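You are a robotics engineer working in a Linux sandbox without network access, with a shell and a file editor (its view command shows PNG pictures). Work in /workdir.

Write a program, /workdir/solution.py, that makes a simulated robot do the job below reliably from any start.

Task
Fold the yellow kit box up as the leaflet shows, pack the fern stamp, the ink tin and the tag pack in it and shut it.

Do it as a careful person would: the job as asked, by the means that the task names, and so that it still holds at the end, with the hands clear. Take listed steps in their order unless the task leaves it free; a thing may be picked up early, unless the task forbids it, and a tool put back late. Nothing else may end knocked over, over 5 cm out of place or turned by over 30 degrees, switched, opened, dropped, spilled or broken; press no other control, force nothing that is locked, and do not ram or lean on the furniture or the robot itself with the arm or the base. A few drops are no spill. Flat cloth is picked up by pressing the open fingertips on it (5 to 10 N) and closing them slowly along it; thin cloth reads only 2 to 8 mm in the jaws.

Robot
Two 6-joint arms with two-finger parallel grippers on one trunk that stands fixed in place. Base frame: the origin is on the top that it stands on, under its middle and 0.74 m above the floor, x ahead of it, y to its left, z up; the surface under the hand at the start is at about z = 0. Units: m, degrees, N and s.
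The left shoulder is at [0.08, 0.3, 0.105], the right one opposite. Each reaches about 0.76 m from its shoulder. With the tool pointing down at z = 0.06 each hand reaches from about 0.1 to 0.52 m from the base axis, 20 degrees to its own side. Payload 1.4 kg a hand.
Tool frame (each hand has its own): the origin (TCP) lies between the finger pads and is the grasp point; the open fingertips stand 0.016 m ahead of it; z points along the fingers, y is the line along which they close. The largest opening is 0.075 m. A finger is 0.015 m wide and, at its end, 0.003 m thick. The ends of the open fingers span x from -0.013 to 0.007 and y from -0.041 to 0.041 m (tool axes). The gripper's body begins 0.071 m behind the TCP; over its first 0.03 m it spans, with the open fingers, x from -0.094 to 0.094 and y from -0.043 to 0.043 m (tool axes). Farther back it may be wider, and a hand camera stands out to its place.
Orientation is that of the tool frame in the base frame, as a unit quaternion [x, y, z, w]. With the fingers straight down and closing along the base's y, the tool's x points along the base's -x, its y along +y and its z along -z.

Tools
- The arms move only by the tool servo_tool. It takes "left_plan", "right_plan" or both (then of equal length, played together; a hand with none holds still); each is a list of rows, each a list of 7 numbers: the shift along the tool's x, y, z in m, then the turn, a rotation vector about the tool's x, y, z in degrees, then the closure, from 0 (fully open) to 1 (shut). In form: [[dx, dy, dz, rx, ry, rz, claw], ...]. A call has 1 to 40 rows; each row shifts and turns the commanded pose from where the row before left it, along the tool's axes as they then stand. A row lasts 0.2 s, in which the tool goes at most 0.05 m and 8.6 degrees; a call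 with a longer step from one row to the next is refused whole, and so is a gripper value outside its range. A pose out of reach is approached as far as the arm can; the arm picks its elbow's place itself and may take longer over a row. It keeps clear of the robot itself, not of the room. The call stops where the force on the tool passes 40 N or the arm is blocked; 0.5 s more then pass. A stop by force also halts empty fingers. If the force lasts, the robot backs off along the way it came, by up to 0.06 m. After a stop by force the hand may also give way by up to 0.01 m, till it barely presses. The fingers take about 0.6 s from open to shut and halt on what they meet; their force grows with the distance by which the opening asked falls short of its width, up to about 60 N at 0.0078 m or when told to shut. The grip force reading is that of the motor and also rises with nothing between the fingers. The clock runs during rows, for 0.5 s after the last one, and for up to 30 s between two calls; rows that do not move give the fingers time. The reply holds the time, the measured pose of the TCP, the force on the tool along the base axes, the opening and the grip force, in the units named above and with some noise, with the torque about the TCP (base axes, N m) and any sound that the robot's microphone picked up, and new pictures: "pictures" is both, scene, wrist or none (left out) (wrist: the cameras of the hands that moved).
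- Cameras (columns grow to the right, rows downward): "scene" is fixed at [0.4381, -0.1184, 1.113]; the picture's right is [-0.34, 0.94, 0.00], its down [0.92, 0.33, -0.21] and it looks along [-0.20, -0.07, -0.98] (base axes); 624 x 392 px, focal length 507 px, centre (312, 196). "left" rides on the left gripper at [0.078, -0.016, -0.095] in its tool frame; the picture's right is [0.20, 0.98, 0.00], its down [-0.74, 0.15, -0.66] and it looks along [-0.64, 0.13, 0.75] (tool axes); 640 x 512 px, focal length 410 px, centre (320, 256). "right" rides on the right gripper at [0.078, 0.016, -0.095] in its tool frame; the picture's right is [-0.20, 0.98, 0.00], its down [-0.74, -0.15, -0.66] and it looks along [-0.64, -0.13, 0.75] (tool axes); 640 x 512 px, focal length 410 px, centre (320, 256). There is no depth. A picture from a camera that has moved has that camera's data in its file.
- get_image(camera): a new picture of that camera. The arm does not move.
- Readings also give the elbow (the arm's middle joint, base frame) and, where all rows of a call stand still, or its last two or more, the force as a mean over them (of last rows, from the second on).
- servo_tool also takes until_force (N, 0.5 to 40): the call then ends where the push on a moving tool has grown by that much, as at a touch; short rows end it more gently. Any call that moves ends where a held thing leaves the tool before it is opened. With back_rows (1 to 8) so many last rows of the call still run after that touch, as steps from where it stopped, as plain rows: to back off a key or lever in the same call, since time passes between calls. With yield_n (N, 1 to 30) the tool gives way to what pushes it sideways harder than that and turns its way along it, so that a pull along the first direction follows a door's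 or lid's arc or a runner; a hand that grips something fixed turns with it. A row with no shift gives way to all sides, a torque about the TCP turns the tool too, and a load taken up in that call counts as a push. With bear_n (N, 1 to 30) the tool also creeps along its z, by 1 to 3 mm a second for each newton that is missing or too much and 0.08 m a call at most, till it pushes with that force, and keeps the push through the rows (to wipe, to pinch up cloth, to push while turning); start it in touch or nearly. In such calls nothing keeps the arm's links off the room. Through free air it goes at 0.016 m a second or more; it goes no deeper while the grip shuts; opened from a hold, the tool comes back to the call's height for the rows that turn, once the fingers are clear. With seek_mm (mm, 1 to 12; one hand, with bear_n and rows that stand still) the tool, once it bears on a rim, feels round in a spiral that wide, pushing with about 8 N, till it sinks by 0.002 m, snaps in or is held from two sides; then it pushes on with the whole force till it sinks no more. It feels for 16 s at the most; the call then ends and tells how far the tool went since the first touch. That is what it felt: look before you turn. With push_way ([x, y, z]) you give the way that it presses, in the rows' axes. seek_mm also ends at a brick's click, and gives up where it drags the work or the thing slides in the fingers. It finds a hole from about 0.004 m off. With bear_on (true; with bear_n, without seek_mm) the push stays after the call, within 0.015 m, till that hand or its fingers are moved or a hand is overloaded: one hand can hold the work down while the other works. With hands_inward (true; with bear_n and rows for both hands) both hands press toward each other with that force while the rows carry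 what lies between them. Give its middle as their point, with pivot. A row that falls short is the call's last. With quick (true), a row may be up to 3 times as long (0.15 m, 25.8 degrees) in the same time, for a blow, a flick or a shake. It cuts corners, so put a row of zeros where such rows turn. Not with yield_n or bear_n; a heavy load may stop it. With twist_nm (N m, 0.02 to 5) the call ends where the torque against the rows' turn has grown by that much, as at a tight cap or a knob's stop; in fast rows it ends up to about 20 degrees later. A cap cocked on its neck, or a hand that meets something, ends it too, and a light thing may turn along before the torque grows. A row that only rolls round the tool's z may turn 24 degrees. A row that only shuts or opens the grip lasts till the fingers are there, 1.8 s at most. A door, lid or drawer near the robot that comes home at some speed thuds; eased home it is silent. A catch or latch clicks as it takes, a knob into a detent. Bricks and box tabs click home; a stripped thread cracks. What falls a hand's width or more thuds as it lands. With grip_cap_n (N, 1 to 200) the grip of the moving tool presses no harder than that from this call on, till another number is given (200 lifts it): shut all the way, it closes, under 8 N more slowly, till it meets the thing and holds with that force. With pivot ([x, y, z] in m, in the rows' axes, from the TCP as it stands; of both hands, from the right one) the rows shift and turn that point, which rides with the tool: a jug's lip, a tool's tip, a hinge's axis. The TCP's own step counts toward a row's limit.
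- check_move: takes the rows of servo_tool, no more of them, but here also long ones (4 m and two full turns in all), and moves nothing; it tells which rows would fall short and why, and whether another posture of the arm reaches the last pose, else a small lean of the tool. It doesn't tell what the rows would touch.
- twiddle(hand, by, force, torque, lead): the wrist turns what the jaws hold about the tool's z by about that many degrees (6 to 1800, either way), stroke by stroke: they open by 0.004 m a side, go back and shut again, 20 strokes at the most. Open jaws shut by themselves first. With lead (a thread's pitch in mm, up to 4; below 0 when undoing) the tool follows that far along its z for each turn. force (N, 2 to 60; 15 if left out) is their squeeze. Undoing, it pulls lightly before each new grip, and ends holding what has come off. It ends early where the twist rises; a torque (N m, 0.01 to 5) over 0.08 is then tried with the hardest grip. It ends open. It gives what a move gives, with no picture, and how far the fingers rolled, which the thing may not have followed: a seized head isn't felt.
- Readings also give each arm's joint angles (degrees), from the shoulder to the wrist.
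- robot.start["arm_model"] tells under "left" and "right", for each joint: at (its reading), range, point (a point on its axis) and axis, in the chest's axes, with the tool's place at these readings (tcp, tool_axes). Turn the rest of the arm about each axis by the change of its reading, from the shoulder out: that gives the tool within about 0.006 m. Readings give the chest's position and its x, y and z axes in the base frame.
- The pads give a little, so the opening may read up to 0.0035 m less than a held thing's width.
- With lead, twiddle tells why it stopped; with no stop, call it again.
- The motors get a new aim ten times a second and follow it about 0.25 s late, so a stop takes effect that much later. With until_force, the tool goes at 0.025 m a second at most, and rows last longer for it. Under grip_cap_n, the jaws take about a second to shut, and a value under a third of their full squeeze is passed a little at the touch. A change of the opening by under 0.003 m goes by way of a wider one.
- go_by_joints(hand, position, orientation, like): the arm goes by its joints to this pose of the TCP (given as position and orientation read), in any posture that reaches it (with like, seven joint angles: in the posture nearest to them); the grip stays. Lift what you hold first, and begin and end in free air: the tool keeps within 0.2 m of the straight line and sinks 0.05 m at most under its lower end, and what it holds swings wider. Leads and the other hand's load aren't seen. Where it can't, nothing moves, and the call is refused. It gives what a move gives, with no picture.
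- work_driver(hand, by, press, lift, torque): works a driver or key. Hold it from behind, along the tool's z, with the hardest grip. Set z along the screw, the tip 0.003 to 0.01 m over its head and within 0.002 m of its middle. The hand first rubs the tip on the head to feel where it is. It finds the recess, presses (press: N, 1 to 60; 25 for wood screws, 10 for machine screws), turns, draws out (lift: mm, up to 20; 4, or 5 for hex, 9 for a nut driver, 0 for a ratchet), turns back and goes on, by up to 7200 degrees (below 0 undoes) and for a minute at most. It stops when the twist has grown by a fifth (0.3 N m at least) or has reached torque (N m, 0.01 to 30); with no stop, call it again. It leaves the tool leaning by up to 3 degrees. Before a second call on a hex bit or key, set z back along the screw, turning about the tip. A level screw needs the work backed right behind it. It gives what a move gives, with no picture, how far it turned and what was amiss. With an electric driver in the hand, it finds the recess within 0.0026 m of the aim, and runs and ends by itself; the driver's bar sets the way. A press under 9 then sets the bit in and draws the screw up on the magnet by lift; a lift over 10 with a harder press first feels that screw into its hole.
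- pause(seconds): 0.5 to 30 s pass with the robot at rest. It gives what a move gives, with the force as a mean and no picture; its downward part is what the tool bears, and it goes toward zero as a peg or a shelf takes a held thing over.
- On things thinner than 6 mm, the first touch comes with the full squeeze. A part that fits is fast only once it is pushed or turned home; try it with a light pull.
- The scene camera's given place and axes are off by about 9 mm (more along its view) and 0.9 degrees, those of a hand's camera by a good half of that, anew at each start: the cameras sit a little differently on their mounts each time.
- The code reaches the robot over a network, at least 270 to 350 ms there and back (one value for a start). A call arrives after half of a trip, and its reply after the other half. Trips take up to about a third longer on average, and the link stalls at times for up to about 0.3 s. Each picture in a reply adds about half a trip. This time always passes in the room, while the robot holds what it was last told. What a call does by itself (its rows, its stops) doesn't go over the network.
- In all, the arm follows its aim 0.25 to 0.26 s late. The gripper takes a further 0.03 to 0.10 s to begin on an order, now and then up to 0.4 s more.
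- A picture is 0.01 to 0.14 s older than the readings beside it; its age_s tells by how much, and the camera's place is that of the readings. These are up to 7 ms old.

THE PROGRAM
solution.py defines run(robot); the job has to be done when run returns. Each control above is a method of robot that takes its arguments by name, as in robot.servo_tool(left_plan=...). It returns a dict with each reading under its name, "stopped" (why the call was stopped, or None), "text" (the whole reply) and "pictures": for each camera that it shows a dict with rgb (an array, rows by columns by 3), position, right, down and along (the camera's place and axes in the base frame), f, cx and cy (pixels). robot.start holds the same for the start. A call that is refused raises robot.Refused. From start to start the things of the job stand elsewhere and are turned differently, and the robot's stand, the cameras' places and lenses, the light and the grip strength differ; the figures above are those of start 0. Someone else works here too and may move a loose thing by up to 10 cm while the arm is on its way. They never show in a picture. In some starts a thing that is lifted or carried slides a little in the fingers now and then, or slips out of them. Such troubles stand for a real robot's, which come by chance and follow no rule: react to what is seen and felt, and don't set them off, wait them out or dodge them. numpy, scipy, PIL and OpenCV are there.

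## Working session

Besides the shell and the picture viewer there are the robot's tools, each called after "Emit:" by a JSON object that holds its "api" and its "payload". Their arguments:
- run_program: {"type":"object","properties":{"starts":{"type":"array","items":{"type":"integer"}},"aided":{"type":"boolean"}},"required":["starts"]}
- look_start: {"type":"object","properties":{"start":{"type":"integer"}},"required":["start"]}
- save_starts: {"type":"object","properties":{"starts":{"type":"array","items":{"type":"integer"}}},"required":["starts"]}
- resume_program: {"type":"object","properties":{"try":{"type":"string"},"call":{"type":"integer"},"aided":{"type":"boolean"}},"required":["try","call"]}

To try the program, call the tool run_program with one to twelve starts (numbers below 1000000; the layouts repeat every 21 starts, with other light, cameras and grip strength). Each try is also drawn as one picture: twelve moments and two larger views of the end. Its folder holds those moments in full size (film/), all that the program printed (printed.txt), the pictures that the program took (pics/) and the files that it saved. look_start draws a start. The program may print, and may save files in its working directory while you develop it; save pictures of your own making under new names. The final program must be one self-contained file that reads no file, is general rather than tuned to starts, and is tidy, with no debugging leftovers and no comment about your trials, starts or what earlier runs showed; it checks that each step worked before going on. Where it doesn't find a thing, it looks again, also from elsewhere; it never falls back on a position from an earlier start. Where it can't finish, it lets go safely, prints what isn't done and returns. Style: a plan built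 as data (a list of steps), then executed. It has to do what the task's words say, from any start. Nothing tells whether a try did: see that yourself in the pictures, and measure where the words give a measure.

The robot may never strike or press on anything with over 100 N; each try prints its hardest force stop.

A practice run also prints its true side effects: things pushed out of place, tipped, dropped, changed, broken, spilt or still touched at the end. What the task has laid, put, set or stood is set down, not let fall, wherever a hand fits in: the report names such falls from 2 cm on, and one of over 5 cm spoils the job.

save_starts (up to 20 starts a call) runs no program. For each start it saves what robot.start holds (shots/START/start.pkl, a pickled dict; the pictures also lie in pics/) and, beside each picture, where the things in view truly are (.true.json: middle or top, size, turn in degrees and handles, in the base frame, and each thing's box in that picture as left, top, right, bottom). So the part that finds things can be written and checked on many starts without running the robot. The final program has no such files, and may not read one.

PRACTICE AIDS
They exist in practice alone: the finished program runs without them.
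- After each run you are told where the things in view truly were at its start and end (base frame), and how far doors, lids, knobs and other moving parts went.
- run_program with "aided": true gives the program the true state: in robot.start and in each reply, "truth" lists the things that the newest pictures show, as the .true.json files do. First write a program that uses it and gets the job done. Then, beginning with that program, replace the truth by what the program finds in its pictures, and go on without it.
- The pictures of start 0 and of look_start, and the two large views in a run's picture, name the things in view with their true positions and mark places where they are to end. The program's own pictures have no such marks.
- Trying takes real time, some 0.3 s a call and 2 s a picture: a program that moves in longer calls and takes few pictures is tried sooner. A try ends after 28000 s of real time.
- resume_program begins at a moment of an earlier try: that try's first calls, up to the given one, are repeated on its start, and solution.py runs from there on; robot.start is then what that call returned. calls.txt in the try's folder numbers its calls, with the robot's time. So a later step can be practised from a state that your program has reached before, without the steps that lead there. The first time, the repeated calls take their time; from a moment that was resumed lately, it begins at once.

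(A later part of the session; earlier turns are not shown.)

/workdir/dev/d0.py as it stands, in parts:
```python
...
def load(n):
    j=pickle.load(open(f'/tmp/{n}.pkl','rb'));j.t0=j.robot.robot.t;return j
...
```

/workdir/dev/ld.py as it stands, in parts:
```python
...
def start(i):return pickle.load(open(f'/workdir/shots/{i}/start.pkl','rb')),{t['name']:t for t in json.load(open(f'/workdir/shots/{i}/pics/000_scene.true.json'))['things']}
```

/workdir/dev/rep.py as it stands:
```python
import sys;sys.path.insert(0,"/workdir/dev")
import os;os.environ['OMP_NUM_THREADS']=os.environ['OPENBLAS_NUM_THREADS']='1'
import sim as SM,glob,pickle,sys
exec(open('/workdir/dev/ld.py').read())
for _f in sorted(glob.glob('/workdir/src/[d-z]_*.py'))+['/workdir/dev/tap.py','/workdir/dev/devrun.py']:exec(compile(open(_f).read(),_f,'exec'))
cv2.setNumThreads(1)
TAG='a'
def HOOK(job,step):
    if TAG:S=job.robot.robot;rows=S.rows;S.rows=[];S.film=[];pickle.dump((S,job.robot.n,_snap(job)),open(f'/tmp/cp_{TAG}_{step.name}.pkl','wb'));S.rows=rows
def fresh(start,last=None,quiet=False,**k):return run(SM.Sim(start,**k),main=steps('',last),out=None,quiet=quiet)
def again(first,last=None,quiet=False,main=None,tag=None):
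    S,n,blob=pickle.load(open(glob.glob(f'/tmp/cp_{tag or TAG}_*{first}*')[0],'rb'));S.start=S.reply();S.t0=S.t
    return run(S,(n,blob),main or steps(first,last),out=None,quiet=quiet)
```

```bash
cd /workdir; cat src/d_job.py; cat src/z_plan.py
```

```text
# ---------------------------------------------------------------- the job

def lean(toward, angle):
    """The way the fingers point when the hand's top leans so far toward a level direction."""
    return -cos(angle) * Z - sin(angle) * unit(toward)


def parked(hand):
    """An aim at which a hand is out of the other one's way."""
    return Aim(vec(330, 290 * SIDE[hand], 170), frame(lean(-X, 15), -X))


def sweep(name, angles):
    return [{name: angle} for angle in angles]


class Job:
    """The robot, and what it knows about the box."""

    WATCH = {"left": ((-60, 200, 150), -40), "right": ((-100, -140, 150), 25)}   # place and heading

    def __init__(self, robot):
        self.robot = robot
        self.arms = Arms(robot)
        self.tracker = Tracker(robot.start)
        self.obstacles = None
        self.snag = None            # the places of cloth that is joined to the blank
        self.packed = set()
        self.room_to_left = 0       # the table is free up to this y

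    @property
    def folds(self):
        return self.tracker.folds

    @property
    def axes(self):
        return rot_z(self.tracker.pose[2])

    def point(self, local):
        return vec(*self.tracker.pose[:2], 0) + self.axes @ local

    def aim(self, point, pointing, camera_side, opening=0, finger=ZERO, force=ZERO, squeeze=False):
        """An aim told in the box frame; finger picks the fingertip that lies that way."""
        axes = frame(pointing, camera_side)
        return Aim(self.point(point), self.axes @ axes, opening, np.sign(axes[:, 1] @ finger),
                   self.axes @ force, squeeze)

    def shoot(self, name):
        return Shot(name, self.robot.get_image(camera=name)["pictures"][name], self.arms.reply)

    def learn(self, shots, doubts=(), reach=50):
        seen = self.tracker.update(shots, doubts, reach) > .5
        self.arms.offsets = {hand: self.tracker.state[where] for hand, where in Tracker.OFFSETS.items()}
        return seen

    def glance(self, hand, moved=()):
        """Take the box's place, and the folds that have moved, anew from a hand that is about to work on it."""
        before = self.tracker.pose.copy()
        self.tracker.expect_pose(5)
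        self.tracker.expect_folds({name: self.folds[name] + 4 for name in moved}, 8)
        if not self.learn([self.shoot(hand)], [sweep(name, range(0, 50, 4)) for name in moved]) \
                or np.linalg.norm(self.tracker.pose - before) > 20:
            raise Failure("the box is not where it was")

    def watch(self, hand, centre=None):
        """The aim from which a hand overlooks the work."""
        if centre is None:
            centre = vec(max(self.tracker.pose[0], 270), self.tracker.pose[1], 0)
        place, heading = self.WATCH[hand]
        back = -rot_z(heading)[:, 0]
        return Aim(np.clip(centre, (240, -160, 0), (350, -20, 0)) + place, frame(lean(back, 12), back))

    def stand_back(self, hands=HANDS):
        self.arms.swing({hand: self.watch(hand) for hand in hands})

    def stand_aside(self, farther=0):
        """Take both arms out of the scene camera's view of the work."""
        aims = {}
        for hand, place in (("left", vec(330, 330 + 20 * farther, 200)), ("right", vec(170 - 40 * farther, -620, 200))):
            back = (arm_base(hand) - place) * (1, 1, 0)
            aims[hand] = Aim(place, frame(lean(back, 25), back), OPEN)
        self.arms.swing(aims)

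    def inspect(self, expected=None, doubts=()):
        """Step back and measure the box with all three cameras."""
        self.stand_back()
        self.arms.wait(.5)
        self.measure([self.shoot(name) for name in ("scene", *HANDS)], expected, doubts)

    def measure(self, shots, expected, doubts):
        """Fit the box to pictures, as expected or else as it was; search for it if need be."""
        before = self.tracker.pose
        shapes = [expected, {name: self.folds[name] for name in expected}] if expected else [{}]
        for scope in ((), (130, 21), (250, 60), (1000, 180)):
            for folds in shapes:
                self.tracker.expect_folds(folds)
                self.tracker.expect_pose(12)
                if scope:
                    self.tracker.search(shots[0], before, *scope)
                if self.learn(shots, doubts):
                    return
        self.tracker.expect_pose(12, before)
        raise Failure("the box cannot be made out")

    def recover(self, doubts):
        """After a mishap, let go and see how the box is now, if need be with the arms out of the view."""
        self.let_go()
        if self.obstacles is None:
            return
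        try:
            self.inspect(doubts=doubts)
        except Failure:
            self.stand_aside()
            self.measure([self.shoot("scene")], None, doubts)
            self.inspect(doubts=doubts)

    def let_go(self):
        """Take the pressure off, open the hands and lift them clear."""
        arms = self.arms
        for hand in sorted(HANDS, key=lambda hand: np.linalg.norm(arms.aim[hand].force)):
            arms.rest(hand)
            with suppress(Failure):
                arms.swing({hand: arms.aim[hand]})
                if arms.opening(hand) > arms.jaws[hand] + 1:
                    arms.move({hand: [arms.aim[hand].but(opening=min(OPEN, arms.opening(hand) + 14))] * 3})
        for hand in 2 * sorted(HANDS, key=lambda hand: -arms.aim[hand].point[2]):
            aim = arms.aim[hand]
            out = aim.but(-aim.axes[:, 2] * np.clip(110 - aim.point[2], 0, 85))
            rise = max(0, 150 - out.point[2])
            with suppress(Failure):     # the other hand may be in the way until it is lifted
                arms.move({hand: [out, out.but(rise * (Z + .5 * SIDE[hand] * Y))]})
                arms.command[hand] = read_pose(arms.reply, hand)
            arms.rest(hand)


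# ---------------------------------------------------------------- finding and placing the blank

WORK = vec(320, -62, -90)           # the box is folded with its lid away from the robot
LID_WORK = vec(200, -62, -90)       # here the lid too lies on the table
PACKING = vec(305, -50, -90)        # and here a hand fits between the box and the robot
TABLE_X = 425                       # the table reaches at least this far
BLANK_MIDDLE = 55 * Y
MOST_PULL = 30                      # on cloth that has caught on the blank
STRAIGHT = 3                        # a route begins with so many poses in a straight line


def obstacle_map(shot, camera, blank):
    """What stands on the table besides the blank."""
    x, y = np.meshgrid(GRID_X, GRID_Y, indexing="ij")
    free_view = from_above(shot.hidden | blank, camera, outside=1) == 0
    colour = np.log(from_above(shot.rgb, camera) + 5)
    colour -= np.median(colour[free_view & (np.abs(x - 240) < 170) & (np.abs(y + 80) < 220)], 0)
    things = ((np.ptp(colour, axis=2) > .3) | (colour.mean(2) < -.36)) & (x < TABLE_X)
    things |= (from_above(shot.yellow, camera) > .5) & (x < TABLE_X + 40)
    things = cv2.morphologyEx((things & free_view).astype("u1"), cv2.MORPH_OPEN, np.ones((4, 4)))
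    return cv2.morphologyEx(things, cv2.MORPH_CLOSE, np.ones((15, 15))) > 0


def yellow_patch(shot, camera, points):
    """The yellow pixels that hang together with most of these points."""
    labels = cv2.connectedComponents(grown(shot.yellow > .5, 1))[1]
    column, row = np.clip(camera.project(points), 0, np.array(labels.shape[::-1]) - 1).astype(int).T
    return labels == 1 + np.bincount(labels[row, column], minlength=2)[1:].argmax()


def places_of(chart):
    rows, columns = np.nonzero(chart)
    return np.c_[GRID_X[rows], GRID_Y[columns], 0 * rows]


def survey(job, shot):
    """Note what stands round the blank, and what cloth is joined to its flap."""
    camera = job.tracker.camera(shot)
    outlines = [outline @ job.axes.T + job.point(ZERO) for outline in panel_corners(job.folds)]
    blank = grown(camera.cover(shot.light.shape, outlines), 2)
    job.obstacles = obstacle_map(shot, camera, blank)
    blocked = job.obstacles[(GRID_X > 150) & (GRID_X < TABLE_X)].sum(0) > 3
    job.room_to_left = GRID_Y[blocked & (GRID_Y > 30)].min(initial=400)
    joined = yellow_patch(shot, camera, np.array([outline.mean(0) for outline in outlines])) > grown(blank, 2)
    cloth = places_of(from_above(joined, camera, 15) > .5)
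    job.snag = cloth if len(cloth) > 80 else None


def find_blank(job, attempt):
    """Find the blank from above, then learn the errors of the arms and cameras on it."""
    arms, tracker = job.arms, job.tracker
    arms.move({hand: arms.aim[hand].but(50 * Z) for hand in HANDS})
    job.stand_aside(attempt)
    scene = job.shoot("scene")
    if tracker.search(scene) < .7 or not job.learn([scene], reach=24):
        raise Failure("the flat box is not to be seen")
    for hand in HANDS:
        shots = []
        nearest = next(y for y in range(60 * SIDE[hand] - 40, 900, 10)
                       if np.linalg.norm((job.point(y * Y) - arm_base(hand))[:2]) > 255)
        for target, height, swivel in ((0, 130, 0), (70, 90, -30), (30, 70, 35)):
            centre = job.point((nearest + target) * Y)
            back = unit((arm_base(hand) - centre) * (1, 1, 0))
            camera_side = rot_z(swivel * SIDE[hand]) @ back
            view = Aim(centre + 20 * camera_side + height * Z, frame(lean(back, 16), camera_side), OPEN)
            if not shots:
                arms.swing({hand: view.but(50 * Z)})
            arms.move({hand: [view] * 3})
            shots.append(job.shoot(hand))
        tracker.fit_mount(hand, shots)
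        if not job.learn(shots, reach=110):
            raise Failure(f"the {hand} hand's camera does not make out the box")
        arms.move({hand: view.but(80 * Z)})
        arms.swing({hand: job.watch(hand).but(70 * Y * (hand == "left"))})
    survey(job, scene)


def route(job, goal):
    """Poses that draw the blank straight out from what may lie on its lid, then take it to a goal by a free way."""
    def hazard(part, margin):
        distance = cv2.distanceTransform((~(job.obstacles & part)).astype("u1"), cv2.DIST_L2, 5) * CELL
        return np.maximum(1 - distance / margin, 0) ** 2

    start = job.tracker.pose
    angle = wrap(goal[2] - start[2])
    yaws = start[2] + angle * np.r_[np.zeros(STRAIGHT + 1), np.linspace(0, 1, int(abs(angle) / 7) + 2), 1, 1]
    left, right = hazard(GRID_Y > 60, 60), hazard(GRID_Y <= 60, 24)
    xs, ys = GRID_X[::2], GRID_Y[::2]
    cost = (xs[:, None] - start[0]) ** 2. + (ys - start[1]) ** 2.
    sideways = (xs[:, None] - start[0]) * cos(start[2]) + (ys - start[1]) * sin(start[2])
    costs = []
    for number, yaw in enumerate(yaws):
        for axis in (0, 1):
            cost = np.min([np.roll(cost, k, axis) + .25 * k * k for k in range(-8, 9)], 0)
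        flat = number <= STRAIGHT
        outline = stencil([corners @ rot_z(yaw).T for corners in panel_corners(job.folds)], 330)
        beyond = xs + (rot_z(yaw) @ BLANK_MIDDLE)[0] - (TABLE_X - 45)
        cost = cost + overlap((12 if flat else 4) * left + 8 * right, outline)[::2, ::2] \
            + 40 * np.maximum(beyond, 0)[:, None] + flat * sideways ** 2
        costs.append(cost)
    poses = [vec(*goal[:2], yaws[-1])]
    for yaw, cost in zip(yaws[::-1], costs[::-1]):
        away = ((xs[:, None] - poses[0][0]) ** 2 + (ys - poses[0][1]) ** 2) / (2 * CELL) ** 2
        row, column = np.unravel_index((cost + .25 * away).argmin(), cost.shape)
        poses.insert(0, vec(xs[row], ys[column], yaw))
    poses = np.array([start] + poses[1:])
    poses[1:-1] = (poses[:-2] + 2 * poses[1:-1] + poses[2:]) / 4
    return poses


def take_wall(job, grip, back=0):
    """Take the box by its right side wall; gives the way by which the hand is to leave."""
    arms, hand = job.arms, "right"
    middle = SIDE_X + 30 * cos(job.folds["right side"])

    def astride(height, opening, x=middle):
        return job.aim((x, 0, height), lean(-Y, back), -Y, opening)

    arms.swing({hand: astride(110, 44)})
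    job.glance(hand)
    arms.move({hand: astride(62, 44)}, grip_cap_n=grip)
    arms.settle([hand], 3)
    arms.move({hand: [astride(14, 44), astride(14, 20)] + [astride(14, 0, SIDE_X)] * 3}, step=14)
    if not 0 < arms.opening(hand) < 7:
        raise Failure("the side wall is not in the hand")
    return lambda: {hand: [astride(14, 0, SIDE_X), astride(14, 20, SIDE_X + 3), astride(14, 44), astride(110, 44)]}


def carrying(job, pose, lift=0, pitch=0, back=0):
    """The aim at which the hand on the side wall has the box at a pose, lifted and with its lid pitched up."""
    job.tracker.expect_pose(10, pose)
    tilt = rot_x(pitch) @ rot_y((95 - job.folds["right side"]) * min(1, lift / 42))
    return job.aim(tilt @ (SIDE_X, 0, 17) + lift * Z, tilt @ lean(-Y, back), tilt @ -Y)


def slide(job, poses):
    """Take the box through the poses; in a turn its lid is raised."""
    away = take_wall(job, 30)
    raised = (np.arange(len(poses)) > STRAIGHT) * np.clip(np.abs(poses[:, 2] - poses[-1, 2]) / 25 - .3, 0, 1)
    job.arms.move({"right": [carrying(job, pose, 42 * share, 9 * share) for pose, share in zip(poses, raised)]}, step=8)
    job.arms.move(away(), step=14)


def pose_with(local, place, yaw):
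    """The pose at which a point of the box lies at a place."""
    return vec(*(place - rot_z(yaw) @ local)[:2], yaw)


def draw_out(job):
    """Draw the flap back from the cloth as far as there is room."""
    edge, yaw = (FLAP_Y + FLAP_DEPTH) * Y, job.tracker.pose[2]
    room = cv2.distanceTransform((~(job.obstacles & (GRID_Y < 0))).astype("u1"), cv2.DIST_L2, 5) * CELL
    corners = np.vstack(panel_corners(job.folds))
    merits = {}
    for swivel in range(-15, 31, 3):
        for back in range(20, 61, 10):
            pose = pose_with(edge + back * Y, job.point(edge), yaw + swivel)
            clearance = sample(room, cell_of(corners @ rot_z(pose[2]).T + pose)[None]).min()
            merits[tuple(pose)] = back + 3 * min(clearance, 10) - abs(swivel) / 2 - max(0, abs(pose[0] - 285) - 55)
    slide(job, np.linspace(job.tracker.pose, max(merits, key=merits.get), STRAIGHT + 1))


def tug(job):
    """Hold the cloth where it has caught on a corner of the flap, and pull the box off it; tells if they came apart."""
    arms, start, lift, back = job.arms, job.tracker.pose, 65, 25
    cloth = (job.snag - job.point(ZERO)) @ job.axes
    corner = vec(65, FLAP_Y + FLAP_DEPTH, 0)
    if (np.linalg.norm(cloth - corner, axis=1) < 24).sum() < 12:
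        corner[0] = cloth[np.linalg.norm(cloth - corner * (-1, 1, 1), axis=1).argmin(), 0]
    pinch = job.aim(corner + (0, 22, 3), -Z, Y + .4 * X, OPEN)
    heap = pinch.but(np.median(job.snag, 0) - pinch.point + 75 * Z, opening=0)
    anchor = heap.but(45 * Y)
    line = unit((anchor.point - (420, -300, 0)) * (1, 1, 0))
    yaw = atan2(-line[0], line[1]) - 15 + corner[0] / 13

    def apart(distance, tension=0):
        pose = pose_with(corner, anchor.point - distance * line, yaw)
        return carrying(job, pose, lift, 0, back).but(force=-tension * line)

    arms.swing({"left": pinch.but(150 * Z)})
    away = take_wall(job, 200, back)
    arms.move({"left": [pinch.but(10 * Z), pinch.but(force=-6 * Z), pinch.but(force=-6 * Z, opening=0)]})
    arms.move({"left": [pinch.but(lift * Z, opening=0), anchor], "right": [carrying(job, start, lift, 0, back), apart(110)]})
    tension = 0
    with suppress(Failure):     # whatever comes of the pull, both things have to be laid down
        for distance in range(135, 340, 33):
            tension = max(0, arms.force("right") @ line)
            if tension > MOST_PULL:
                break
            arms.move({"right": apart(distance, tension)})
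    if arms.force("right") @ line > 3:
        arms.move({"right": apart(110)})
    arms.move({"left": [heap.but(-20 * Z), *[heap.but(-20 * Z, opening=OPEN)] * 2, heap.but(110 * Z, opening=OPEN)]})
    shot = job.shoot("scene")
    camera = job.tracker.camera(shot)
    lid = np.array([job.point((x, y, lift)) for x in (-50, 0, 50) for y in (150, 200, 250)])
    parted = not (yellow_patch(shot, camera, lid) & yellow_patch(shot, camera, job.snag)).any()
    arms.move({"right": [carrying(job, start, lift, 3, back), carrying(job, start, 0, 0, back)]}, step=14)
    arms.move(away(), step=14)
    return parted


def free_flap(job, attempt):
    job.arms.swing({"left": parked("left")})
    parted = tug(job) if attempt else draw_out(job)
    job.inspect({name: job.folds[name] for name in ("right side", "back wall", "lid")})
    job.stand_aside()
    shot = job.shoot("scene")
    job.tracker.mark_arms(shot)
    survey(job, shot)
    if parted:
        job.snag = None


def fitted(job, goal, room):
    """A pose moved to the right as far as it takes to have that much room on its left."""
    return vec(goal[0], np.clip(job.room_to_left - room, goal[1] - 55, goal[1]), goal[2])


def lies_at(job, goal, room):
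    error = wrap(job.tracker.pose - fitted(job, goal, room), vec(9000, 9000, 360))
    return (np.abs(error) < (14, 12, 4)).all()


def place_box(job, attempt, goal, room):
    start, goal = job.tracker.pose, fitted(job, goal, room)
    job.arms.swing({"left": parked("left")})
    slide(job, route(job, goal) if abs(goal[2] - start[2]) > 10 else np.linspace(start, goal, STRAIGHT + 1))
    job.inspect({"right side": job.folds["right side"]})


# ---------------------------------------------------------------- the plan

class Step(NamedTuple):
    name: str
    action: object          # action(job, attempt, *arguments)
    done: object            # done(job)
    arguments: tuple = ()
    shapes: object = ({},)  # the folds in which a mishap may leave the box
    tries: int = 4


def folded(angle, *names):
    return lambda job: all(job.folds[name] >= angle for name in names)


def lid_slopes(angle, wings=0):
    return lambda job: lid_folds(job).sum() >= angle and folded(wings, "left wing", "right wing")(job)


def folding(name, action, panel, angle, *arguments):
    return Step(name.format(panel), action, folded(angle, panel), arguments, sweep(panel, range(-32, 120, 4)))


def placing(name, goal, room):
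    return Step(name, place_box, lambda job: lies_at(job, goal, room), (goal, room))


def packing(name):
    return Step(f"pack the {name}", pack, lambda job: name in job.packed, (name,), tries=5)


PLAN = [
    Step("find the flat box", find_blank, lambda job: job.obstacles is not None, tries=3),
    folding("fold the {} up", fold_side, "right side", 84, "right", hold_from_afar),
    Step("free the flap from the cloth", free_flap, lambda job: job.snag is None, tries=5),
    placing("turn the box to face the robot", WORK, 235),
    folding("fold the {} up", fold_side, "left side", 84, "left", hold_from_side),
    folding("fold the {} in", fold_ear, "left front ear", 76, "left front ear"),
    folding("fold the {} in", fold_ear, "left back ear", 76, "left back ear"),
    placing("make room for the right hand", WORK, 0),
    folding("fold the {} in", fold_ear, "right front ear", 76, "right front ear"),
    folding("fold the {} in", fold_ear, "right back ear", 76, "right back ear"),
    Step("crease the top of the front wall", crease_wall_top, folded(45, "inner wall"), shapes=FRONT_SHAPES),
    Step("fold the front wall up", raise_front_wall, folded(42, "front wall"), shapes=FRONT_SHAPES),
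    Step("roll the front wall over", roll_over, folded(82, "front wall"), shapes=FRONT_SHAPES),
    placing("draw the lid onto the table", LID_WORK, 225),
    folding("crease the {}", fold_flap, "flap", 82),
    folding("crease the {}", fold_wing, "left wing", 48, "left"),
    folding("crease the {}", fold_wing, "right wing", 48, "right"),
    placing("make room before the box", PACKING, 160),
    Step("fold the back wall up", raise_back_wall, folded(35, "back wall"), shapes=LID_SHAPES),
    packing("fern stamp"),
    packing("ink tin"),
    packing("tag pack"),
    Step("tuck the wings in", tuck_wings, lid_slopes(112, 77), shapes=LID_SHAPES),
    Step("shut the lid", shut_lid, lid_slopes(176), shapes=LID_SHAPES),
]


def carry_out(job, step):
    """Try a step till it is seen to be done; tells whether it is."""
    mishaps = Failure, job.robot.Refused
    for attempt in range(step.tries):
        if step.done(job):
            return True
        try:
            step.action(job, attempt, *step.arguments)
        except mishaps as mishap:
            print(f"{step.name}: {mishap}")
            try:
                job.recover([step.shapes])
            except mishaps as worse:
                print(f"{step.name}: {worse}")
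                return False
    return step.done(job)


def run(robot):
    job = Job(robot)
    for number, step in enumerate(PLAN):
        if not carry_out(job, step):
            print("Not done:", "; ".join(step.name for step in PLAN[number:]))
            return
```

```bash
cd /workdir; cat dev/devrun.py; cat dev/lg.py; cat s; for s in 9 12; do echo == $s; head -c 2500 runs/075_start$s/out.txt; done
```

```text
import traceback,zlib
def _short(n):return {'flap':'LF','left wing':'LLW','right wing':'RLW'}.get(n) or ''.join(w[0] for w in n.split()).upper()
def _snap(job):
    cp=lambda o,*skip:{k:v for k,v in o.__dict__.items() if k not in skip}
    a=cp(job.arms,'robot','reply','heard');a['aim']={h:tuple(v) for h,v in a['aim'].items()};t=cp(job.tracker)
    for k in('mounts','given_mounts'):t[k]={h:tuple(v) for h,v in t[k].items()}
    return zlib.compress(pickle.dumps((cp(job,'robot','arms','tracker'),a,t,job.robot.T)))
def _restore(blob,robot):
    j,a,t,T=pickle.loads(zlib.decompress(blob));job=Job.__new__(Job);job.__dict__.update({'packed':set(),'snag':None,**j});job.robot=robot
    job.arms=Arms.__new__(Arms);job.arms.__dict__.update(a,robot=robot,heard='',aim={h:Aim(*v) for h,v in a['aim'].items()})
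    job.tracker=Tracker.__new__(Tracker);job.tracker.__dict__.update(t,**{k:{h:Camera(*v) for h,v in t[k].items()} for k in('mounts','given_mounts')})
    if robot:robot.T={**T,**robot.T};robot.shown={k:np.atleast_1d(v) for k,v in robot.T.items()};job.arms.reply=robot.start if 'left_position' in robot.start else robot.pause(seconds=.5)
    return job
_final_run=run;_learn=Job.learn;_update=Tracker.update;_carry=carry_out
def run(robot,resume=None,main=None,out='out.txt',quiet=False):
    resume=resume or globals().get('RESUME');main=main or globals().get('MAIN');so=sys.stdout
    if out:sys.stdout=open(out,'w')
    tap=Tap(robot,resume[0] if resume else 0);tap.quiet=quiet;job=_restore(resume[1],tap) if resume else Job(tap);tap.keep=lambda:_snap(job);fits=[]
    def update(s,shots,doubts=(),reach=50):
        f0=s.folds;sd=dict(zip(FOLDS,np.diag(s.cov)[s.ANGLES]**.5));fits.append(dict(n=tap.n,k=len(shots),keep=_snap(job),doubts=doubts,reach=reach))
        sh=_update(s,shots,doubts,reach);T=dict(tap.T);o=''
        if 'IW' in T and 'WT' in T:T['IW']=T['IW']+T['WT']
        e=wrap(s.pose-T['box'][[0,1,3]]) if 'box' in T else s.pose
        for n,v in s.folds.items():
            t=T.get(_short(n))
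            if sd[n]>3 or (t is not None and abs(t-v)>4):o+=f" {_short(n)}~{v:.0f}"+(f"({t:.0f})" if t is not None and abs(t-v)>2 else '')
        if o or sh<.7 or ('box' in T and np.abs(e).max()>3) or ('box' not in T and len(shots)>2):print(f"   @{tap.n} see{len(shots)} {sh:.2f} {e[0]:.1f},{e[1]:.1f},{e[2]:.1f}{o}")
        return sh
    Tracker.update=update
    def learn(s,*a,**k):r=_learn(s,*a,**k);tap.fresh=_snap(job);return r
    Job.learn=learn
    def carry(job,step):
        if tap.log:tap.log[-1]['keep']=_snap(job)
        if 'HOOK' in globals():HOOK(job,step)
        print(f'== @{tap.n} {step.name} [{(time.time()-_T0)/60:.0f}m]');return _carry(job,step._replace(tries=min(step.tries,globals().get('TRIES',5))))
    globals()['carry_out']=carry
    try:(main or steps())(job)
    except Exception:print(traceback.format_exc()[-700:])
    finally:
        if tap.log:tap.log[-1]['keep']=_snap(job)
        print(f'== @{tap.n} end t={job.arms.reply["t"]}')
        if out:pickle.dump(tap.log,open('log.pkl','wb'));pickle.dump(fits,open('fits.pkl','wb'));sys.stdout.close();sys.stdout=so
    return job
def steps(first='',last=None):
    def main(job):
        a=[first in s.name for s in PLAN].index(True)
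        for s in PLAN[a:]:
            if not carry_out(job,s):print('NOT DONE',s.name);return False
            if last and last in s.name:break
        return True
    return main
def P(job,label,hand,*keys):
    T=job.robot.T;b=T['box'];B=rot_z(b[3]);O=vec(b[0],b[1],0);A=job.arms;f=lambda v,d=1:','.join(f'{a:.{d}f}' for a in v)
    print(f"#{job.robot.n} t{A.reply['t']:.0f} {label} act {f((A.actual(hand)-O)@B)} lag {f((A.aim[hand].point-A.actual(hand))@B,0)} z {f((forward(hand,A.true_joints(hand))[1][:,2]@B*57.3)[:2],0)} F {f(A.force(hand)@B,0)} w{A.opening(hand):.1f} g{A.reply[hand+'_grip_force']:.0f} box {f(b[[0,1,3]],0)}",*[f'{k}={T.get(k,0):.1f}' for k in keys])
def stepwise(job,*K,hands=('right',),skip=('hold_down','settle','rub_up','lift_edge')):
    A=job.arms
    def move(s,paths,step=25,**o):
        h=list(paths)[0]
        if len(paths)>1 or h not in hands or inspect.stack(0)[1].function in skip:return _move(s,paths,step,**o)
        p=paths[h];p=[p] if isinstance(p,Aim) else p;q=job.robot.quiet;job.robot.quiet=True;i=0
        while i<len(p):
            n=1
            while i+n<len(p) and p[i+n] is p[i]:n+=1
            try:_move(s,{h:p[i:i+n]},step,**o)
            finally:P(job,'',h,*K);print(*[l+'\n' for l in s.reply['text'].split('\n') if any(w in l.lower() for w in('sound','click','heard'))],end='')
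            i+=n
        job.robot.quiet=q
    Arms.move=move
_move=Arms.move
def stepwise2(job,*K,pics=()):
    def move(s,paths,step=25,**o):
        if len(paths)<2 or inspect.stack(0)[1].function=='settle':return _move(s,paths,step,**o)
        job.robot.quiet=True;f=lambda v:','.join(f'{a:.0f}' for a in v)
        for i in range(len(paths['left'])):
            _move(s,{h:[p[i]] for h,p in paths.items()},step,**o)
            for c in pics:job.shoot(c)
            T=job.robot.T;b=T['box'];B=rot_z(b[3]);O=vec(b[0],b[1],0)+job.gauge;o_=''
            for h in HANDS:
                a=(s.actual(h)-O)@B;l=(a-on_lid(T['BW'],T['L'],0,0))@rot_x(T['BW']+T['L']);o_+=f" |{f(a)} r,d {f(l[1:])} lag {f((s.aim[h].point-s.actual(h))@B)}"
            print(f"#{job.robot.n}{o_} box {f(b[[0,1,3]])}",*[f'{k}={T.get(k,0):.0f}' for k in K])
        job.robot.quiet=False
    job.gauge=vec(*(job.tracker.pose[:2]-job.robot.T['box'][:2]),0);Arms.move=move
# lg.py RUN a b [keys]: per call readings, in the estimated box frame
exec(open('/workdir/dev/rep.py').read().replace('import sim as SM,','import '))
d=(glob.glob('/workdir/runs/'+sys.argv[1]) or sorted(glob.glob(f'/workdir/runs/{sys.argv[1].replace("last","")}*')))[-1]
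L=pickle.load(open(d+'/log.pkl','rb'));f=lambda v,n=0:','.join(f'{a:.{n}f}' for a in np.round(v,n)+0)
for e in L:
    if int(sys.argv[2])<=e['n']<=int(sys.argv[3]) and 'left_position' in e['r']:
        j=_restore(e['keep'],None);A=j.arms;A.reply=e['r'];o=f"#{e['n']} {e['tag']}";B=j.axes;O=j.point(ZERO)
        for h in HANDS:
            if f' {h[0]}F' in e['line']:o+=f" |{h[0]} aim {f((A.aim[h].point-O)@B)} act {f((A.actual(h)-O)@B,1)} z {f((forward(h,A.true_joints(h))[1][:,2]@B*57.3)[:2])} F {f(A.force(h)@B)} w{A.opening(h):.1f} g{e['r'][h+'_grip_force']:.0f}"
        print(o,f(e['T']['box'][[0,1,3]]) if 'box' in e['T'] else '',*[f'{k}={e["T"].get(k,0):.0f}' for k in sys.argv[4:]])
#!/bin/bash
# summary of a run: failures and the last step
cd /workdir; for d in runs/$1*; do echo "$d: $(grep '^== ' $d/out.txt | tail -2 | cut -c4-50 | tr '\n' ' ')"; grep -v -E '^(#|   @|== )' $d/out.txt | cut -c1-150 | uniq -c | head -${2:-8}; done
== 9
== @0 find the flat box [0m]
   @3 see1 0.88 13.0,-21.4,0.8
   @10 see3 0.94 8.9,0.3,0.5
== @21 fold the right side up [1m]
   @24 see1 0.89 0.7,-5.7,0.2
   @29 see1 0.81 -0.8,-7.4,-0.1
#31 rub_up t63 rF7,1,-2 w0  RS=3  
#32 lift_edge t65 rF-1,-2,0 w0  BW=1 L=1 RS=1  
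#33 rub_up t70 rF0,0,-1 w0  box=249,-157,1,9,0 RS=6  
   @36 see1 0.80 -1.9,-8.6,-0.8 RS~5
#38 rub_up t83 rF8,1,-1 w0  RS=37  
#40 lift_edge t88 rF-2,-1,-1 w0  RS=17  
   @41 see1 0.79 -1.9,-9.3,-1.1 RS~19
#43 fold t94 rF5,1,-1 w0  RS=48  
#44 fold t96 rF4,2,-1 w0  RS=68  
#45 fold t98 rF3,0,1 w0  RS=126  
#46 fold t100 rF8,3,17 w0  RBE=-19 RFE=-19 RS=144  
#47 fold t106  box=247,-157,1,8,0 RBE=-66 RFE=-66 RS=157  
#48 fold t110 rF0,0,-1 w0  RBE=-32 RFE=-32 RS=90  
   @55 see3 0.88 -2.5,-5.2,-1.3 RS~90 RFE~-31 RBE~-32
== @55 free the flap from the cloth [4m]
   @58 see1 0.78 -2.3,-5.7,-1.0 RFE~-31
#61 slide t139 rF-2,0,-1 w2  box=313,-201,6,17,2 BW=-1 L=0 RS=88 t-shirt=304,175,31,0,0  
#62 slide t143 rF-1,-1,-1 w44  box=314,-201,2,17,0 BW=1  
   @67 see3 0.88 -4.0,-6.4,-0.5 BW~1 L~1 RS~89 RFE~-32
   @73 see1 0.85 -5.3,-5.5,-0.3
#75 take_wall t171 rF1,2,0 w2  RS=90  
#76 tug t176 lF0,0,11 w10  t-shirt=292,172,23,0,0  
#77 tug t179 lF2,-7,1 w10 rF0,7,0 w2  box=281,-156,45,2,15 BW=-3 L=-1 LF=1 RS=70 t-shirt=325,217,53,0,0  
#78 tug t180 rF-2,10,-1 w2  box=292,-193,42,3,15 BW=-1 LF=0 t-shirt=329,207,52,0,0  
#79 tug t182 rF-4,14,-1 w2  box=301,-222,44,3,16 BW=-2 LF=2 t-shirt=337,189,52,0,0  
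#80 tug t183 rF-4,18,0 w2  box=313,-252,44,3,16 RS=71 t-shirt=346,168,54,0,0  
#81 tug t184 rF-1,-2,0 w2  stamp=300,-540,15,84,0 tin=213,-518,15,81,0 pack=128,-496,15,76,0 box=334,-354,44,0,14 BW=2 L=2 RS=77 t-shirt=339,199,45,0,0  
#82 tug t186 rF-2,0,-1 w2  tin=210,-546,15,82,0 pack=128,-503,15,76,0 box=323,-341,38,2,14 BW=-1 L=0 RS=70 t-shirt=318,240,46,0,0  
#83 tug t187 rF-2,1,-1 w2  box=331,-373,39,2,15 RS=73  
#84 tug t188 rF-1,1,-2 w2  stamp=301,-548,15,86,0 tin=209,-572,15,76,0 pack=127,-518,15,78,0 box=339,-406,39,2,15 BW=0 RS=76  
#85 tug t198 lF0,1,-1 w75  t-shirt=317,222,34,0,0  
#87 tug t204 rF2,1,1 w2  box=313,-204,3,17,1 RS=89  
#88 tug t207 rF0,0,1 w44  LF=1  
   @93 see3 0.95 -3.5,-6.4,-0.9 BW~-1 L~1 RS~90
#94 stand_aside t218 lF0,0,0 w75 rF0,1,-1 w75  board=214,-533,3,80,0  
== @95 turn the box to face the robot [18m]
   @98 see1 0.92 -4.4,-6.3,-0.6
#100 take_wall t233 rF1,1,-1 w2  box=310,-205,2,17,0  
#101 slide t242 rF0,0,0 w2  box=327,-180,18,-70,6 BW=-2 FW=1 IW=1 L=-1 RS=82 WT=1  
#102== 12
== @0 find the flat box [0m]
   @3 see1 0.84 4.3,-22.0,0.2
   @10 see3 0.92 -7.7,-4.0,0.4
   @19 see3 0.85 -6.1,-1.7,0.4
== @21 fold the right side up [1m]
   @24 see1 0.85 -7.5,-3.2,0.7
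   @28 see1 0.87 -8.2,-3.8,0.7
#30 rub_up t63 rF7,0,-1 w0  RS=6  
#31 lift_edge t65 rF0,0,0 w0  RS=1  
#32 rub_up t70 rF7,-1,0 w0  RS=40  
#34 lift_edge t76 rF-2,-1,0 w0  RS=19  
   @35 see1 0.84 -7.5,-5.6,0.3 RS~20
#37 fold t82 rF1,-2,-3 w0  RS=50  
#38 fold t84 rF1,-2,-4 w0  RS=64  
#39 fold t86 rF4,0,1 w0  RS=131  
#40 fold t88 rF7,1,16 w0  RBE=-22 RFE=-22 RS=145  
#41 fold t94  RBE=-71 RFE=-71 RS=159  
#42 fold t98 rF0,1,0 w0  RBE=-38 RFE=-38 RS=92  
   @49 see3 0.91 -6.1,-0.8,-0.0 RS~93 RFE~-38 RBE~-38
== @49 free the flap from the cloth [3m]
   @52 see1 0.88 -7.1,-1.3,0.1
#54 take_wall t123 rF0,0,0 w2  box=161,-114,2,-1,0  
#55 slide t126 rF-2,0,0 w2  box=238,-165,4,11,1 RS=89 t-shirt=251,227,31,0,0  
#56 slide t130 rF0,0,-1 w44  box=238,-164,2,11,0  
   @61 see3 0.93 -6.8,-0.3,-0.4 BW~-1 L~1 RS~90
   @67 see1 0.91 -6.2,0.8,-0.1
#69 take_wall t159 rF0,0,2 w2  box=236,-164,2,11,0  
#70 tug t165 lF-1,0,10 w8  t-shirt=246,224,27,0,0  
#71 tug t167 lF1,-1,-1 w8 rF-1,-2,0 w2  box=258,-130,40,7,16 BW=-2 RS=69 t-shirt=261,301,54,0,0  
#72 tug t168 rF-1,0,-2 w2  box=265,-158,39,7,16  
#73 tug t170 rF-1,0,0 w2  box=274,-192,38,7,16 BW=-1 t-shirt=260,303,55,0,0  
#74 tug t171 rF-1,0,-1 w2  box=285,-223,39,7,16  
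#75 tug t172 rF-1,1,-1 w2  stamp=372,-439,15,93,0 tin=284,-443,15,93,0 pack=196,-447,15,93,0 box=293,-252,39,7,16  
#76 tug t174 rF0,1,0 w2  stamp=380,-449,15,100,0 board=293,-465,3,101,0 tin=293,-464,15,100,0 pack=206,-480,15,100,0 box=304,-286,39,6,16  
#77 tug t175 rF-2,0,-1 w2  stamp=383,-452,15,103,0 board=297,-473,3,103,0 tin=297,-472,15,103,0 pack=212,-503,15,96,0 box=318,-322,40,6,15  
#78 tug t176 rF0,1,-1 w2  pack=214,-531,15,86,0 box=326,-351,41,7,15 RS=71  
#79 tug t181 lF0,0,-1 w75  t-shirt=265,279,34,0,0  
#81 tug t187 rF2,1,0 w2  box=237,-167,4,11,1 BW=0 RS=89  
#82 tug t190 rF0,0,-1 w44  box=236,-167,2,11,0  
#85 inspect t0  pack=213,-529,15,87,0  
   @87 see3 0.94 -5.9,-0.6,-0.6 BW~-1 L~1 RS~91
== @89 turn the box to face the robot [15m]
   @92 see1 0.94 -5.4,-0.3,-0.4
#94 take_wall t216 rF-1,0,0 w2  box=234,-168,2,11,0  
#95 slide t225 rF2,0,-1 w2  box=311,-93,4,-86,0 BW=-2 FW=1 IW=1 L=-1 WT=1  
#96 slide t227 rF-1,0,0 w2  box=324,-64,3,-90,1  
   @102 see3 0.95 -5.2,-0.8,0.1 RS~90
== @102 fold the left side up [16m]
   @105 see1 0.94 -3.3,-0.3,-0.3
#
```

```bash
cd /workdir; cat dev/tx.py; grep -n -A32 'free the flap' runs/075_start5/out.txt | cut -c1-170 | head -52; echo; grep -A26 '== @49 free the flap' runs/075_start8/out.txt | cut -c1-170 | head -40
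```

```text
import pickle,sys,glob
L=pickle.load(open(sorted(glob.glob(f'/workdir/runs/{sys.argv[1]}*'))[0]+'/log.pkl','rb'))
ns=[int(v) for v in sys.argv[2].split(',')] if len(sys.argv)>2 else None
for e in L:
    t=e['r'].get('text','')
    if (ns and e['n'] in ns) or (not ns and ('reach' in t or e['r'].get('stopped'))):print(e['n'],e['tag'],' | '.join(l for l in t.split('\n') if not l.startswith(('left_','right_','chest','t:')))[:520])
23:== @58 free the flap from the cloth [5m]
24-   @61 see1 0.85 3.6,-7.2,-1.2 RBE~-33
25-#64 take_wall t131 rF-2,-1,0 w2  box=261,4,2,-28,0  
26-#65 slide t134 rF2,1,0 w2  box=236,-45,2,-27,0 t-shirt=297,324,31,0,0  
27-   @71 see3 0.88 2.6,-4.7,-1.4 BW~-1 L~3(1) RS~91
28-   @77 see1 0.80 2.6,-4.2,-1.3
29-#82 take_wall t170 rF0,0,0 w2  box=238,-44,2,-27,0  
30-#83 tug t176 lF-1,0,14 w9  LF=-2 t-shirt=299,319,19,0,0  
31-#84 tug t178 lF0,-7,0 w9 rF-3,6,0 w2  box=347,-9,58,-13,15 BW=-2 L=-2 RS=72 t-shirt=312,349,42,0,0  
32-#85 tug t180 rF0,14,0 w2  box=351,-33,58,-14,12 BW=-1 LF=-3 RS=73 t-shirt=315,339,42,0,0  
33-#86 tug t181 rF-4,21,0 w2  box=355,-68,52,-16,17 LF=-5 RS=69 t-shirt=324,319,43,0,0  
34-#87 tug t183 rF-5,25,0 w2  pack=263,-317,15,86,0 box=359,-110,52,-16,17 BW=-3 FW=1 LF=-3 t-shirt=333,302,45,0,0  
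35-#88 tug t184 rF-5,30,1 w2  stamp=441,-335,15,90,0 tin=353,-336,15,90,0 pack=265,-336,15,90,0 box=362,-134,56,-18,19 FW=3 IW=1 WT=1 t-shirt=342,281,47,0,0  
36-#89 tug t188 rF0,-3,-1 w2  box=322,81,172,-23,40 BW=-5 FW=1 L=-99 LF=0 RS=56 t-shirt=343,283,41,0,0  
37:free the flap from the cloth: the left arm cannot go where it should
38-#91 let_go t190 lF1,2,1 w75  box=317,84,170,-24,40 BW=-8 L=-100 RS=54 t-shirt=343,282,36,0,0  
39-#92 let_go t192 rF1,-1,-2 w2  box=284,127,319,-33,54 BW=-14 L=-122 RS=32 t-shirt=328,266,72,0,0  
40-#93 let_go t194 rF2,0,-1 w16  box=566,-63,-47,-86,83 BW=-2 LLW=-1 L=-49 t-shirt=398,252,9,0,0  
41-#94 let_go t195 rF0,1,0 w16  box=435,342,-674,163,23  
42-#98 stand_back t203 lF0,0,-1 w0 rF0,0,0 w0  board=353,-336,3,90,0  
43-   @102 see3 0.01 -86.0,-40.6,-176.3 L~1(-49) RS~91(32)
44-   @102 see3 0.02 3.0,54.0,162.7 L~1(-49) RS~91(32)
45-   @102 see3 0.03 60.0,162.0,132.7 L~1(-49) RS~91(32)
46-   @102 see3 0.06 -135.0,-123.0,123.7 L~1(-49) RS~91(32)
47-   @104 see1 0.03 -86.0,-40.6,-176.3 L~1(-49) RS~91(32)
48-   @104 see1 0.05 3.0,54.0,162.7 L~1(-49) RS~91(32)
49-   @104 see1 0.06 60.0,162.0,132.7 L~1(-49) RS~91(32)
50-   @104 see1 0.27 -135.0,-123.0,123.7 L~1(-49) RS~91(32)
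51:free the flap from the cloth: the box cannot be made out
52:NOT DONE free the flap from the cloth
53-== @104 end t=214.0

== @49 free the flap from the cloth [3m]
   @52 see1 0.83 -3.6,-1.1,-0.0
#54 take_wall t118 rF1,2,0 w2  box=204,-106,2,-2,0 RS=90  
#55 slide t121 rF0,0,0 w2  box=240,-162,5,4,1 BW=0 t-shirt=252,222,31,0,0  
#56 slide t125 rF0,-1,-1 w44  box=240,-162,2,4,0 BW=1 RS=87  
   @61 see3 0.89 -4.0,-1.0,-0.8 BW~-1 L~2 RS~88
   @67 see1 0.86 -4.0,0.1,-0.5
#69 take_wall t153 rF2,0,2 w2  box=243,-162,2,4,0 RS=90  
#70 tug t164 lF-3,0,14 w8  L=1 t-shirt=253,215,22,0,0  
#71 tug t166 lF2,-8,0 w8 rF-3,6,-1 w2  box=254,-96,46,6,16 BW=-3 L=-2 LF=-1 RS=68 t-shirt=251,262,44,0,0  
#72 tug t168 rF-2,12,0 w2  box=268,-120,46,5,16 L=-1 LF=0 RS=70 t-shirt=256,253,44,0,0  
#73 tug t169 rF-4,17,0 w2  box=283,-148,45,4,16 BW=-1 LF=-1 t-shirt=265,240,45,0,0  
#74 tug t171 rF-6,22,1 w2  box=296,-179,48,4,17 t-shirt=278,221,48,0,0  
#75 tug t172 rF-5,30,2 w2  stamp=347,-443,15,84,0 tin=259,-433,15,83,0 pack=172,-422,15,83,0 box=306,-203,51,3,17 BW=-4 FW=2 L=-2 RS=72 t-shirt=294,200,52,0,0  
#76 tug t174 rF-1,3,0 w2  stamp=349,-466,15,82,0 tin=262,-454,15,82,0 pack=175,-442,15,82,0 box=310,-213,65,0,21 BW=-7 FW=2 IW=1 L=-5 RS=75 WT=1 t-shirt=318,163,58,0,0  s
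#77 tug t177 rF0,-2,-1 w2  stamp=350,-480,15,84,0 tin=263,-470,15,83,0 pack=176,-460,15,83,0 box=267,-152,26,4,9 BW=4 FW=-1 L=3 RS=77 t-shirt=307,182,48,0,0  
#78 tug t181 lF0,0,-1 w75  box=262,-144,28,5,9 BW=-1 t-shirt=285,201,32,0,0  
free the flap from the cloth: the left arm cannot go where it should
#81 let_go t184 rF0,0,1 w2  box=270,-167,14,8,5 BW=2 RS=81 t-shirt=285,193,29,0,0  
#82 let_go t186 rF0,0,1 w16  box=270,-166,4,8,1 FW=1  
#87 stand_back t194 lF0,1,-2 w0 rF0,0,1 w0  L=2  
   @91 see3 0.77 -3.8,-4.0,-1.1
#92 free_flap t201 lF-1,0,-2 w0  board=263,-471,3,83,0  
   @95 see1 0.85 -2.1,-4.1,-0.1
#98 take_wall t215 rF1,0,0 w2  box=272,-166,3,8,1 RS=90  
#99 tug t220 lF-1,-3,21 w19  t-shirt=288,200,21,0,0  
#100 tug t223 lF3,-7,0 w18 rF-1,7,0 w2  box=249,-95,43,7,14 BW=-1 L=0 LF=0 RS=66 t-shirt=263,279,72,0,0  
```

```bash
cd /workdir; python3 dev/tx.py 075_start5 | cut -c1-330 | head -8; echo; python3 dev/tx.py 075_start8 | cut -c1-330 | head -8; python3 - <<'E'
import pickle
s=pickle.load(open('/workdir/shots/0/start.pkl','rb'))
print([j['range'] for j in s['arm_model']['left']['joints']] if 'joints' in s['arm_model']['left'] else s['arm_model']['left'])
E
```

```text
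90 tug left hand out of reach, approached as far as the arm can: row 1 (row 1: joint 6 at its end (1 is at the shoulder); short by 0.024 m and 5.0 degrees) | left joints allow a turn about the tool's z of: [0.0, -250.0]
91 let_go left hand out of reach, approached as far as the arm can: row 1 (row 1: joint 6 at its end (1 is at the shoulder); short by 0.025 m and 6.0 degrees) | left joints allow a turn about the tool's z of: [0.0, -250.0]
95 let_go left hand out of reach, approached as far as the arm can: row 1 (row 1: joint 6 at its end (1 is at the shoulder); short by 0.032 m and 9.0 degrees) | left joints allow a turn about the tool's z of: [0.0, -250.0]
97 let_go left hand out of reach, approached as far as the arm can: row 1 (row 1: joint 6 at its end (1 is at the shoulder); short by 0.034 m and 8.0 degrees) | left joints allow a turn about the tool's z of: [0.0, -250.0]

76 tug right joints allow a turn about the tool's z of: [220.0, -20.0] | stops so far: 1 | stopped in row 3 (right hand): the arm was blocked; the commanded pose is now the measured one
78 tug left hand out of reach, approached as far as the arm can: row 13 (row 13: joint 4 at its end (1 is at the shoulder); short by 0.005 m and 0.0 degrees) | left joints allow a turn about the tool's z of: [0.0, -180.0] | stops so far: 1
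79 tug left hand out of reach, approached as far as the arm can: row 1 (row 1: joint 4 at its end (1 is at the shoulder); short by 0.022 m and 3.0 degrees) | left joints allow a turn about the tool's z of: [0.0, -180.0] | stops so far: 1
80 let_go left hand out of reach, approached as far as the arm can: row 1 (row 1: joint 4 at its end (1 is at the shoulder); short by 0.021 m and 5.0 degrees) | left joints allow a turn about the tool's z of: [0.0, -180.0] | stops so far: 1
83 let_go left hand out of reach, approached as far as the arm can: row 1 (row 1: joint 4 at its end (1 is at the shoulder); short by 0.019 m and 5.0 degrees) | left joints allow a turn about the tool's z of: [0.0, -180.0] | stops so far: 1
85 let_go left hand out of reach, approached as far as the arm can: row 1 (row 1: joint 4 at its end (1 is at the shoulder); short by 0.019 m and 5.0 degrees) | left joints allow a turn about the tool's z of: [0.0, -180.0] | stops so far: 1
108 tug right hand out of reach, approached as far as the arm can: row 2 (row 2: joint 4 at its end (1 is at the shoulder); short by 0.008 m and 1.0 degrees) | right joints allow a turn about the tool's z of: [30.0, -10.0] | stops so far: 1
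114 stand_back right hand out of reach, approached as far as the arm can: row 9 (row 9: joint 4 at its end (1 is at the shoulder); short by 0.019 m and 6.0 degrees) | left joints allow a turn about the tool's z of: [110.0, -130.0] | right joints allow a turn about the tool's z of: [40.0, -40.0] | stops so far: 1
{'at': [0.47, 25.31, 0.0, 75.9, 79.87, 89.62, 0.57], 'range': [[-148.0, 173.0], [-88.0, 118.0], [0.0, 0.0], [2.0, 175.0], [-88.0, 88.0], [2.0, 178.0], [-118.0, 118.0]], 'point': [[0.06, 0.3, -0.0409], [0.08, 0.2998, 0.0], [0.08, 0.2998, 0.0], [0.1929, 0.2989, 0.2387], [0.4449, 0.2968, 0.2499], [0.483, 0.2965, 0.1752], [0.4428, 0.2966, 0.1406]], 'axis': [[0.0, 0.0, -1.0], [0.0083, 1.0, 0.0], [0.0, 0.0, 0.0], [0.0083, 1.0, 0.0], [0.0083, 1.0, 0.0], [0.9998, -0.0083, -0.0189], [0.0189, 0.0065, 0.9998]], 'slides': [False, False, False, False, False, False, False], 'tcp': [0.3963, 0.2957, 0.0105], 'tool_axes': [[-0.9998, -0.0017, 0.0189], [-0.0019, 1.0, -0.0064], [-0.0189, -0.0065, -0.9998]]}
```

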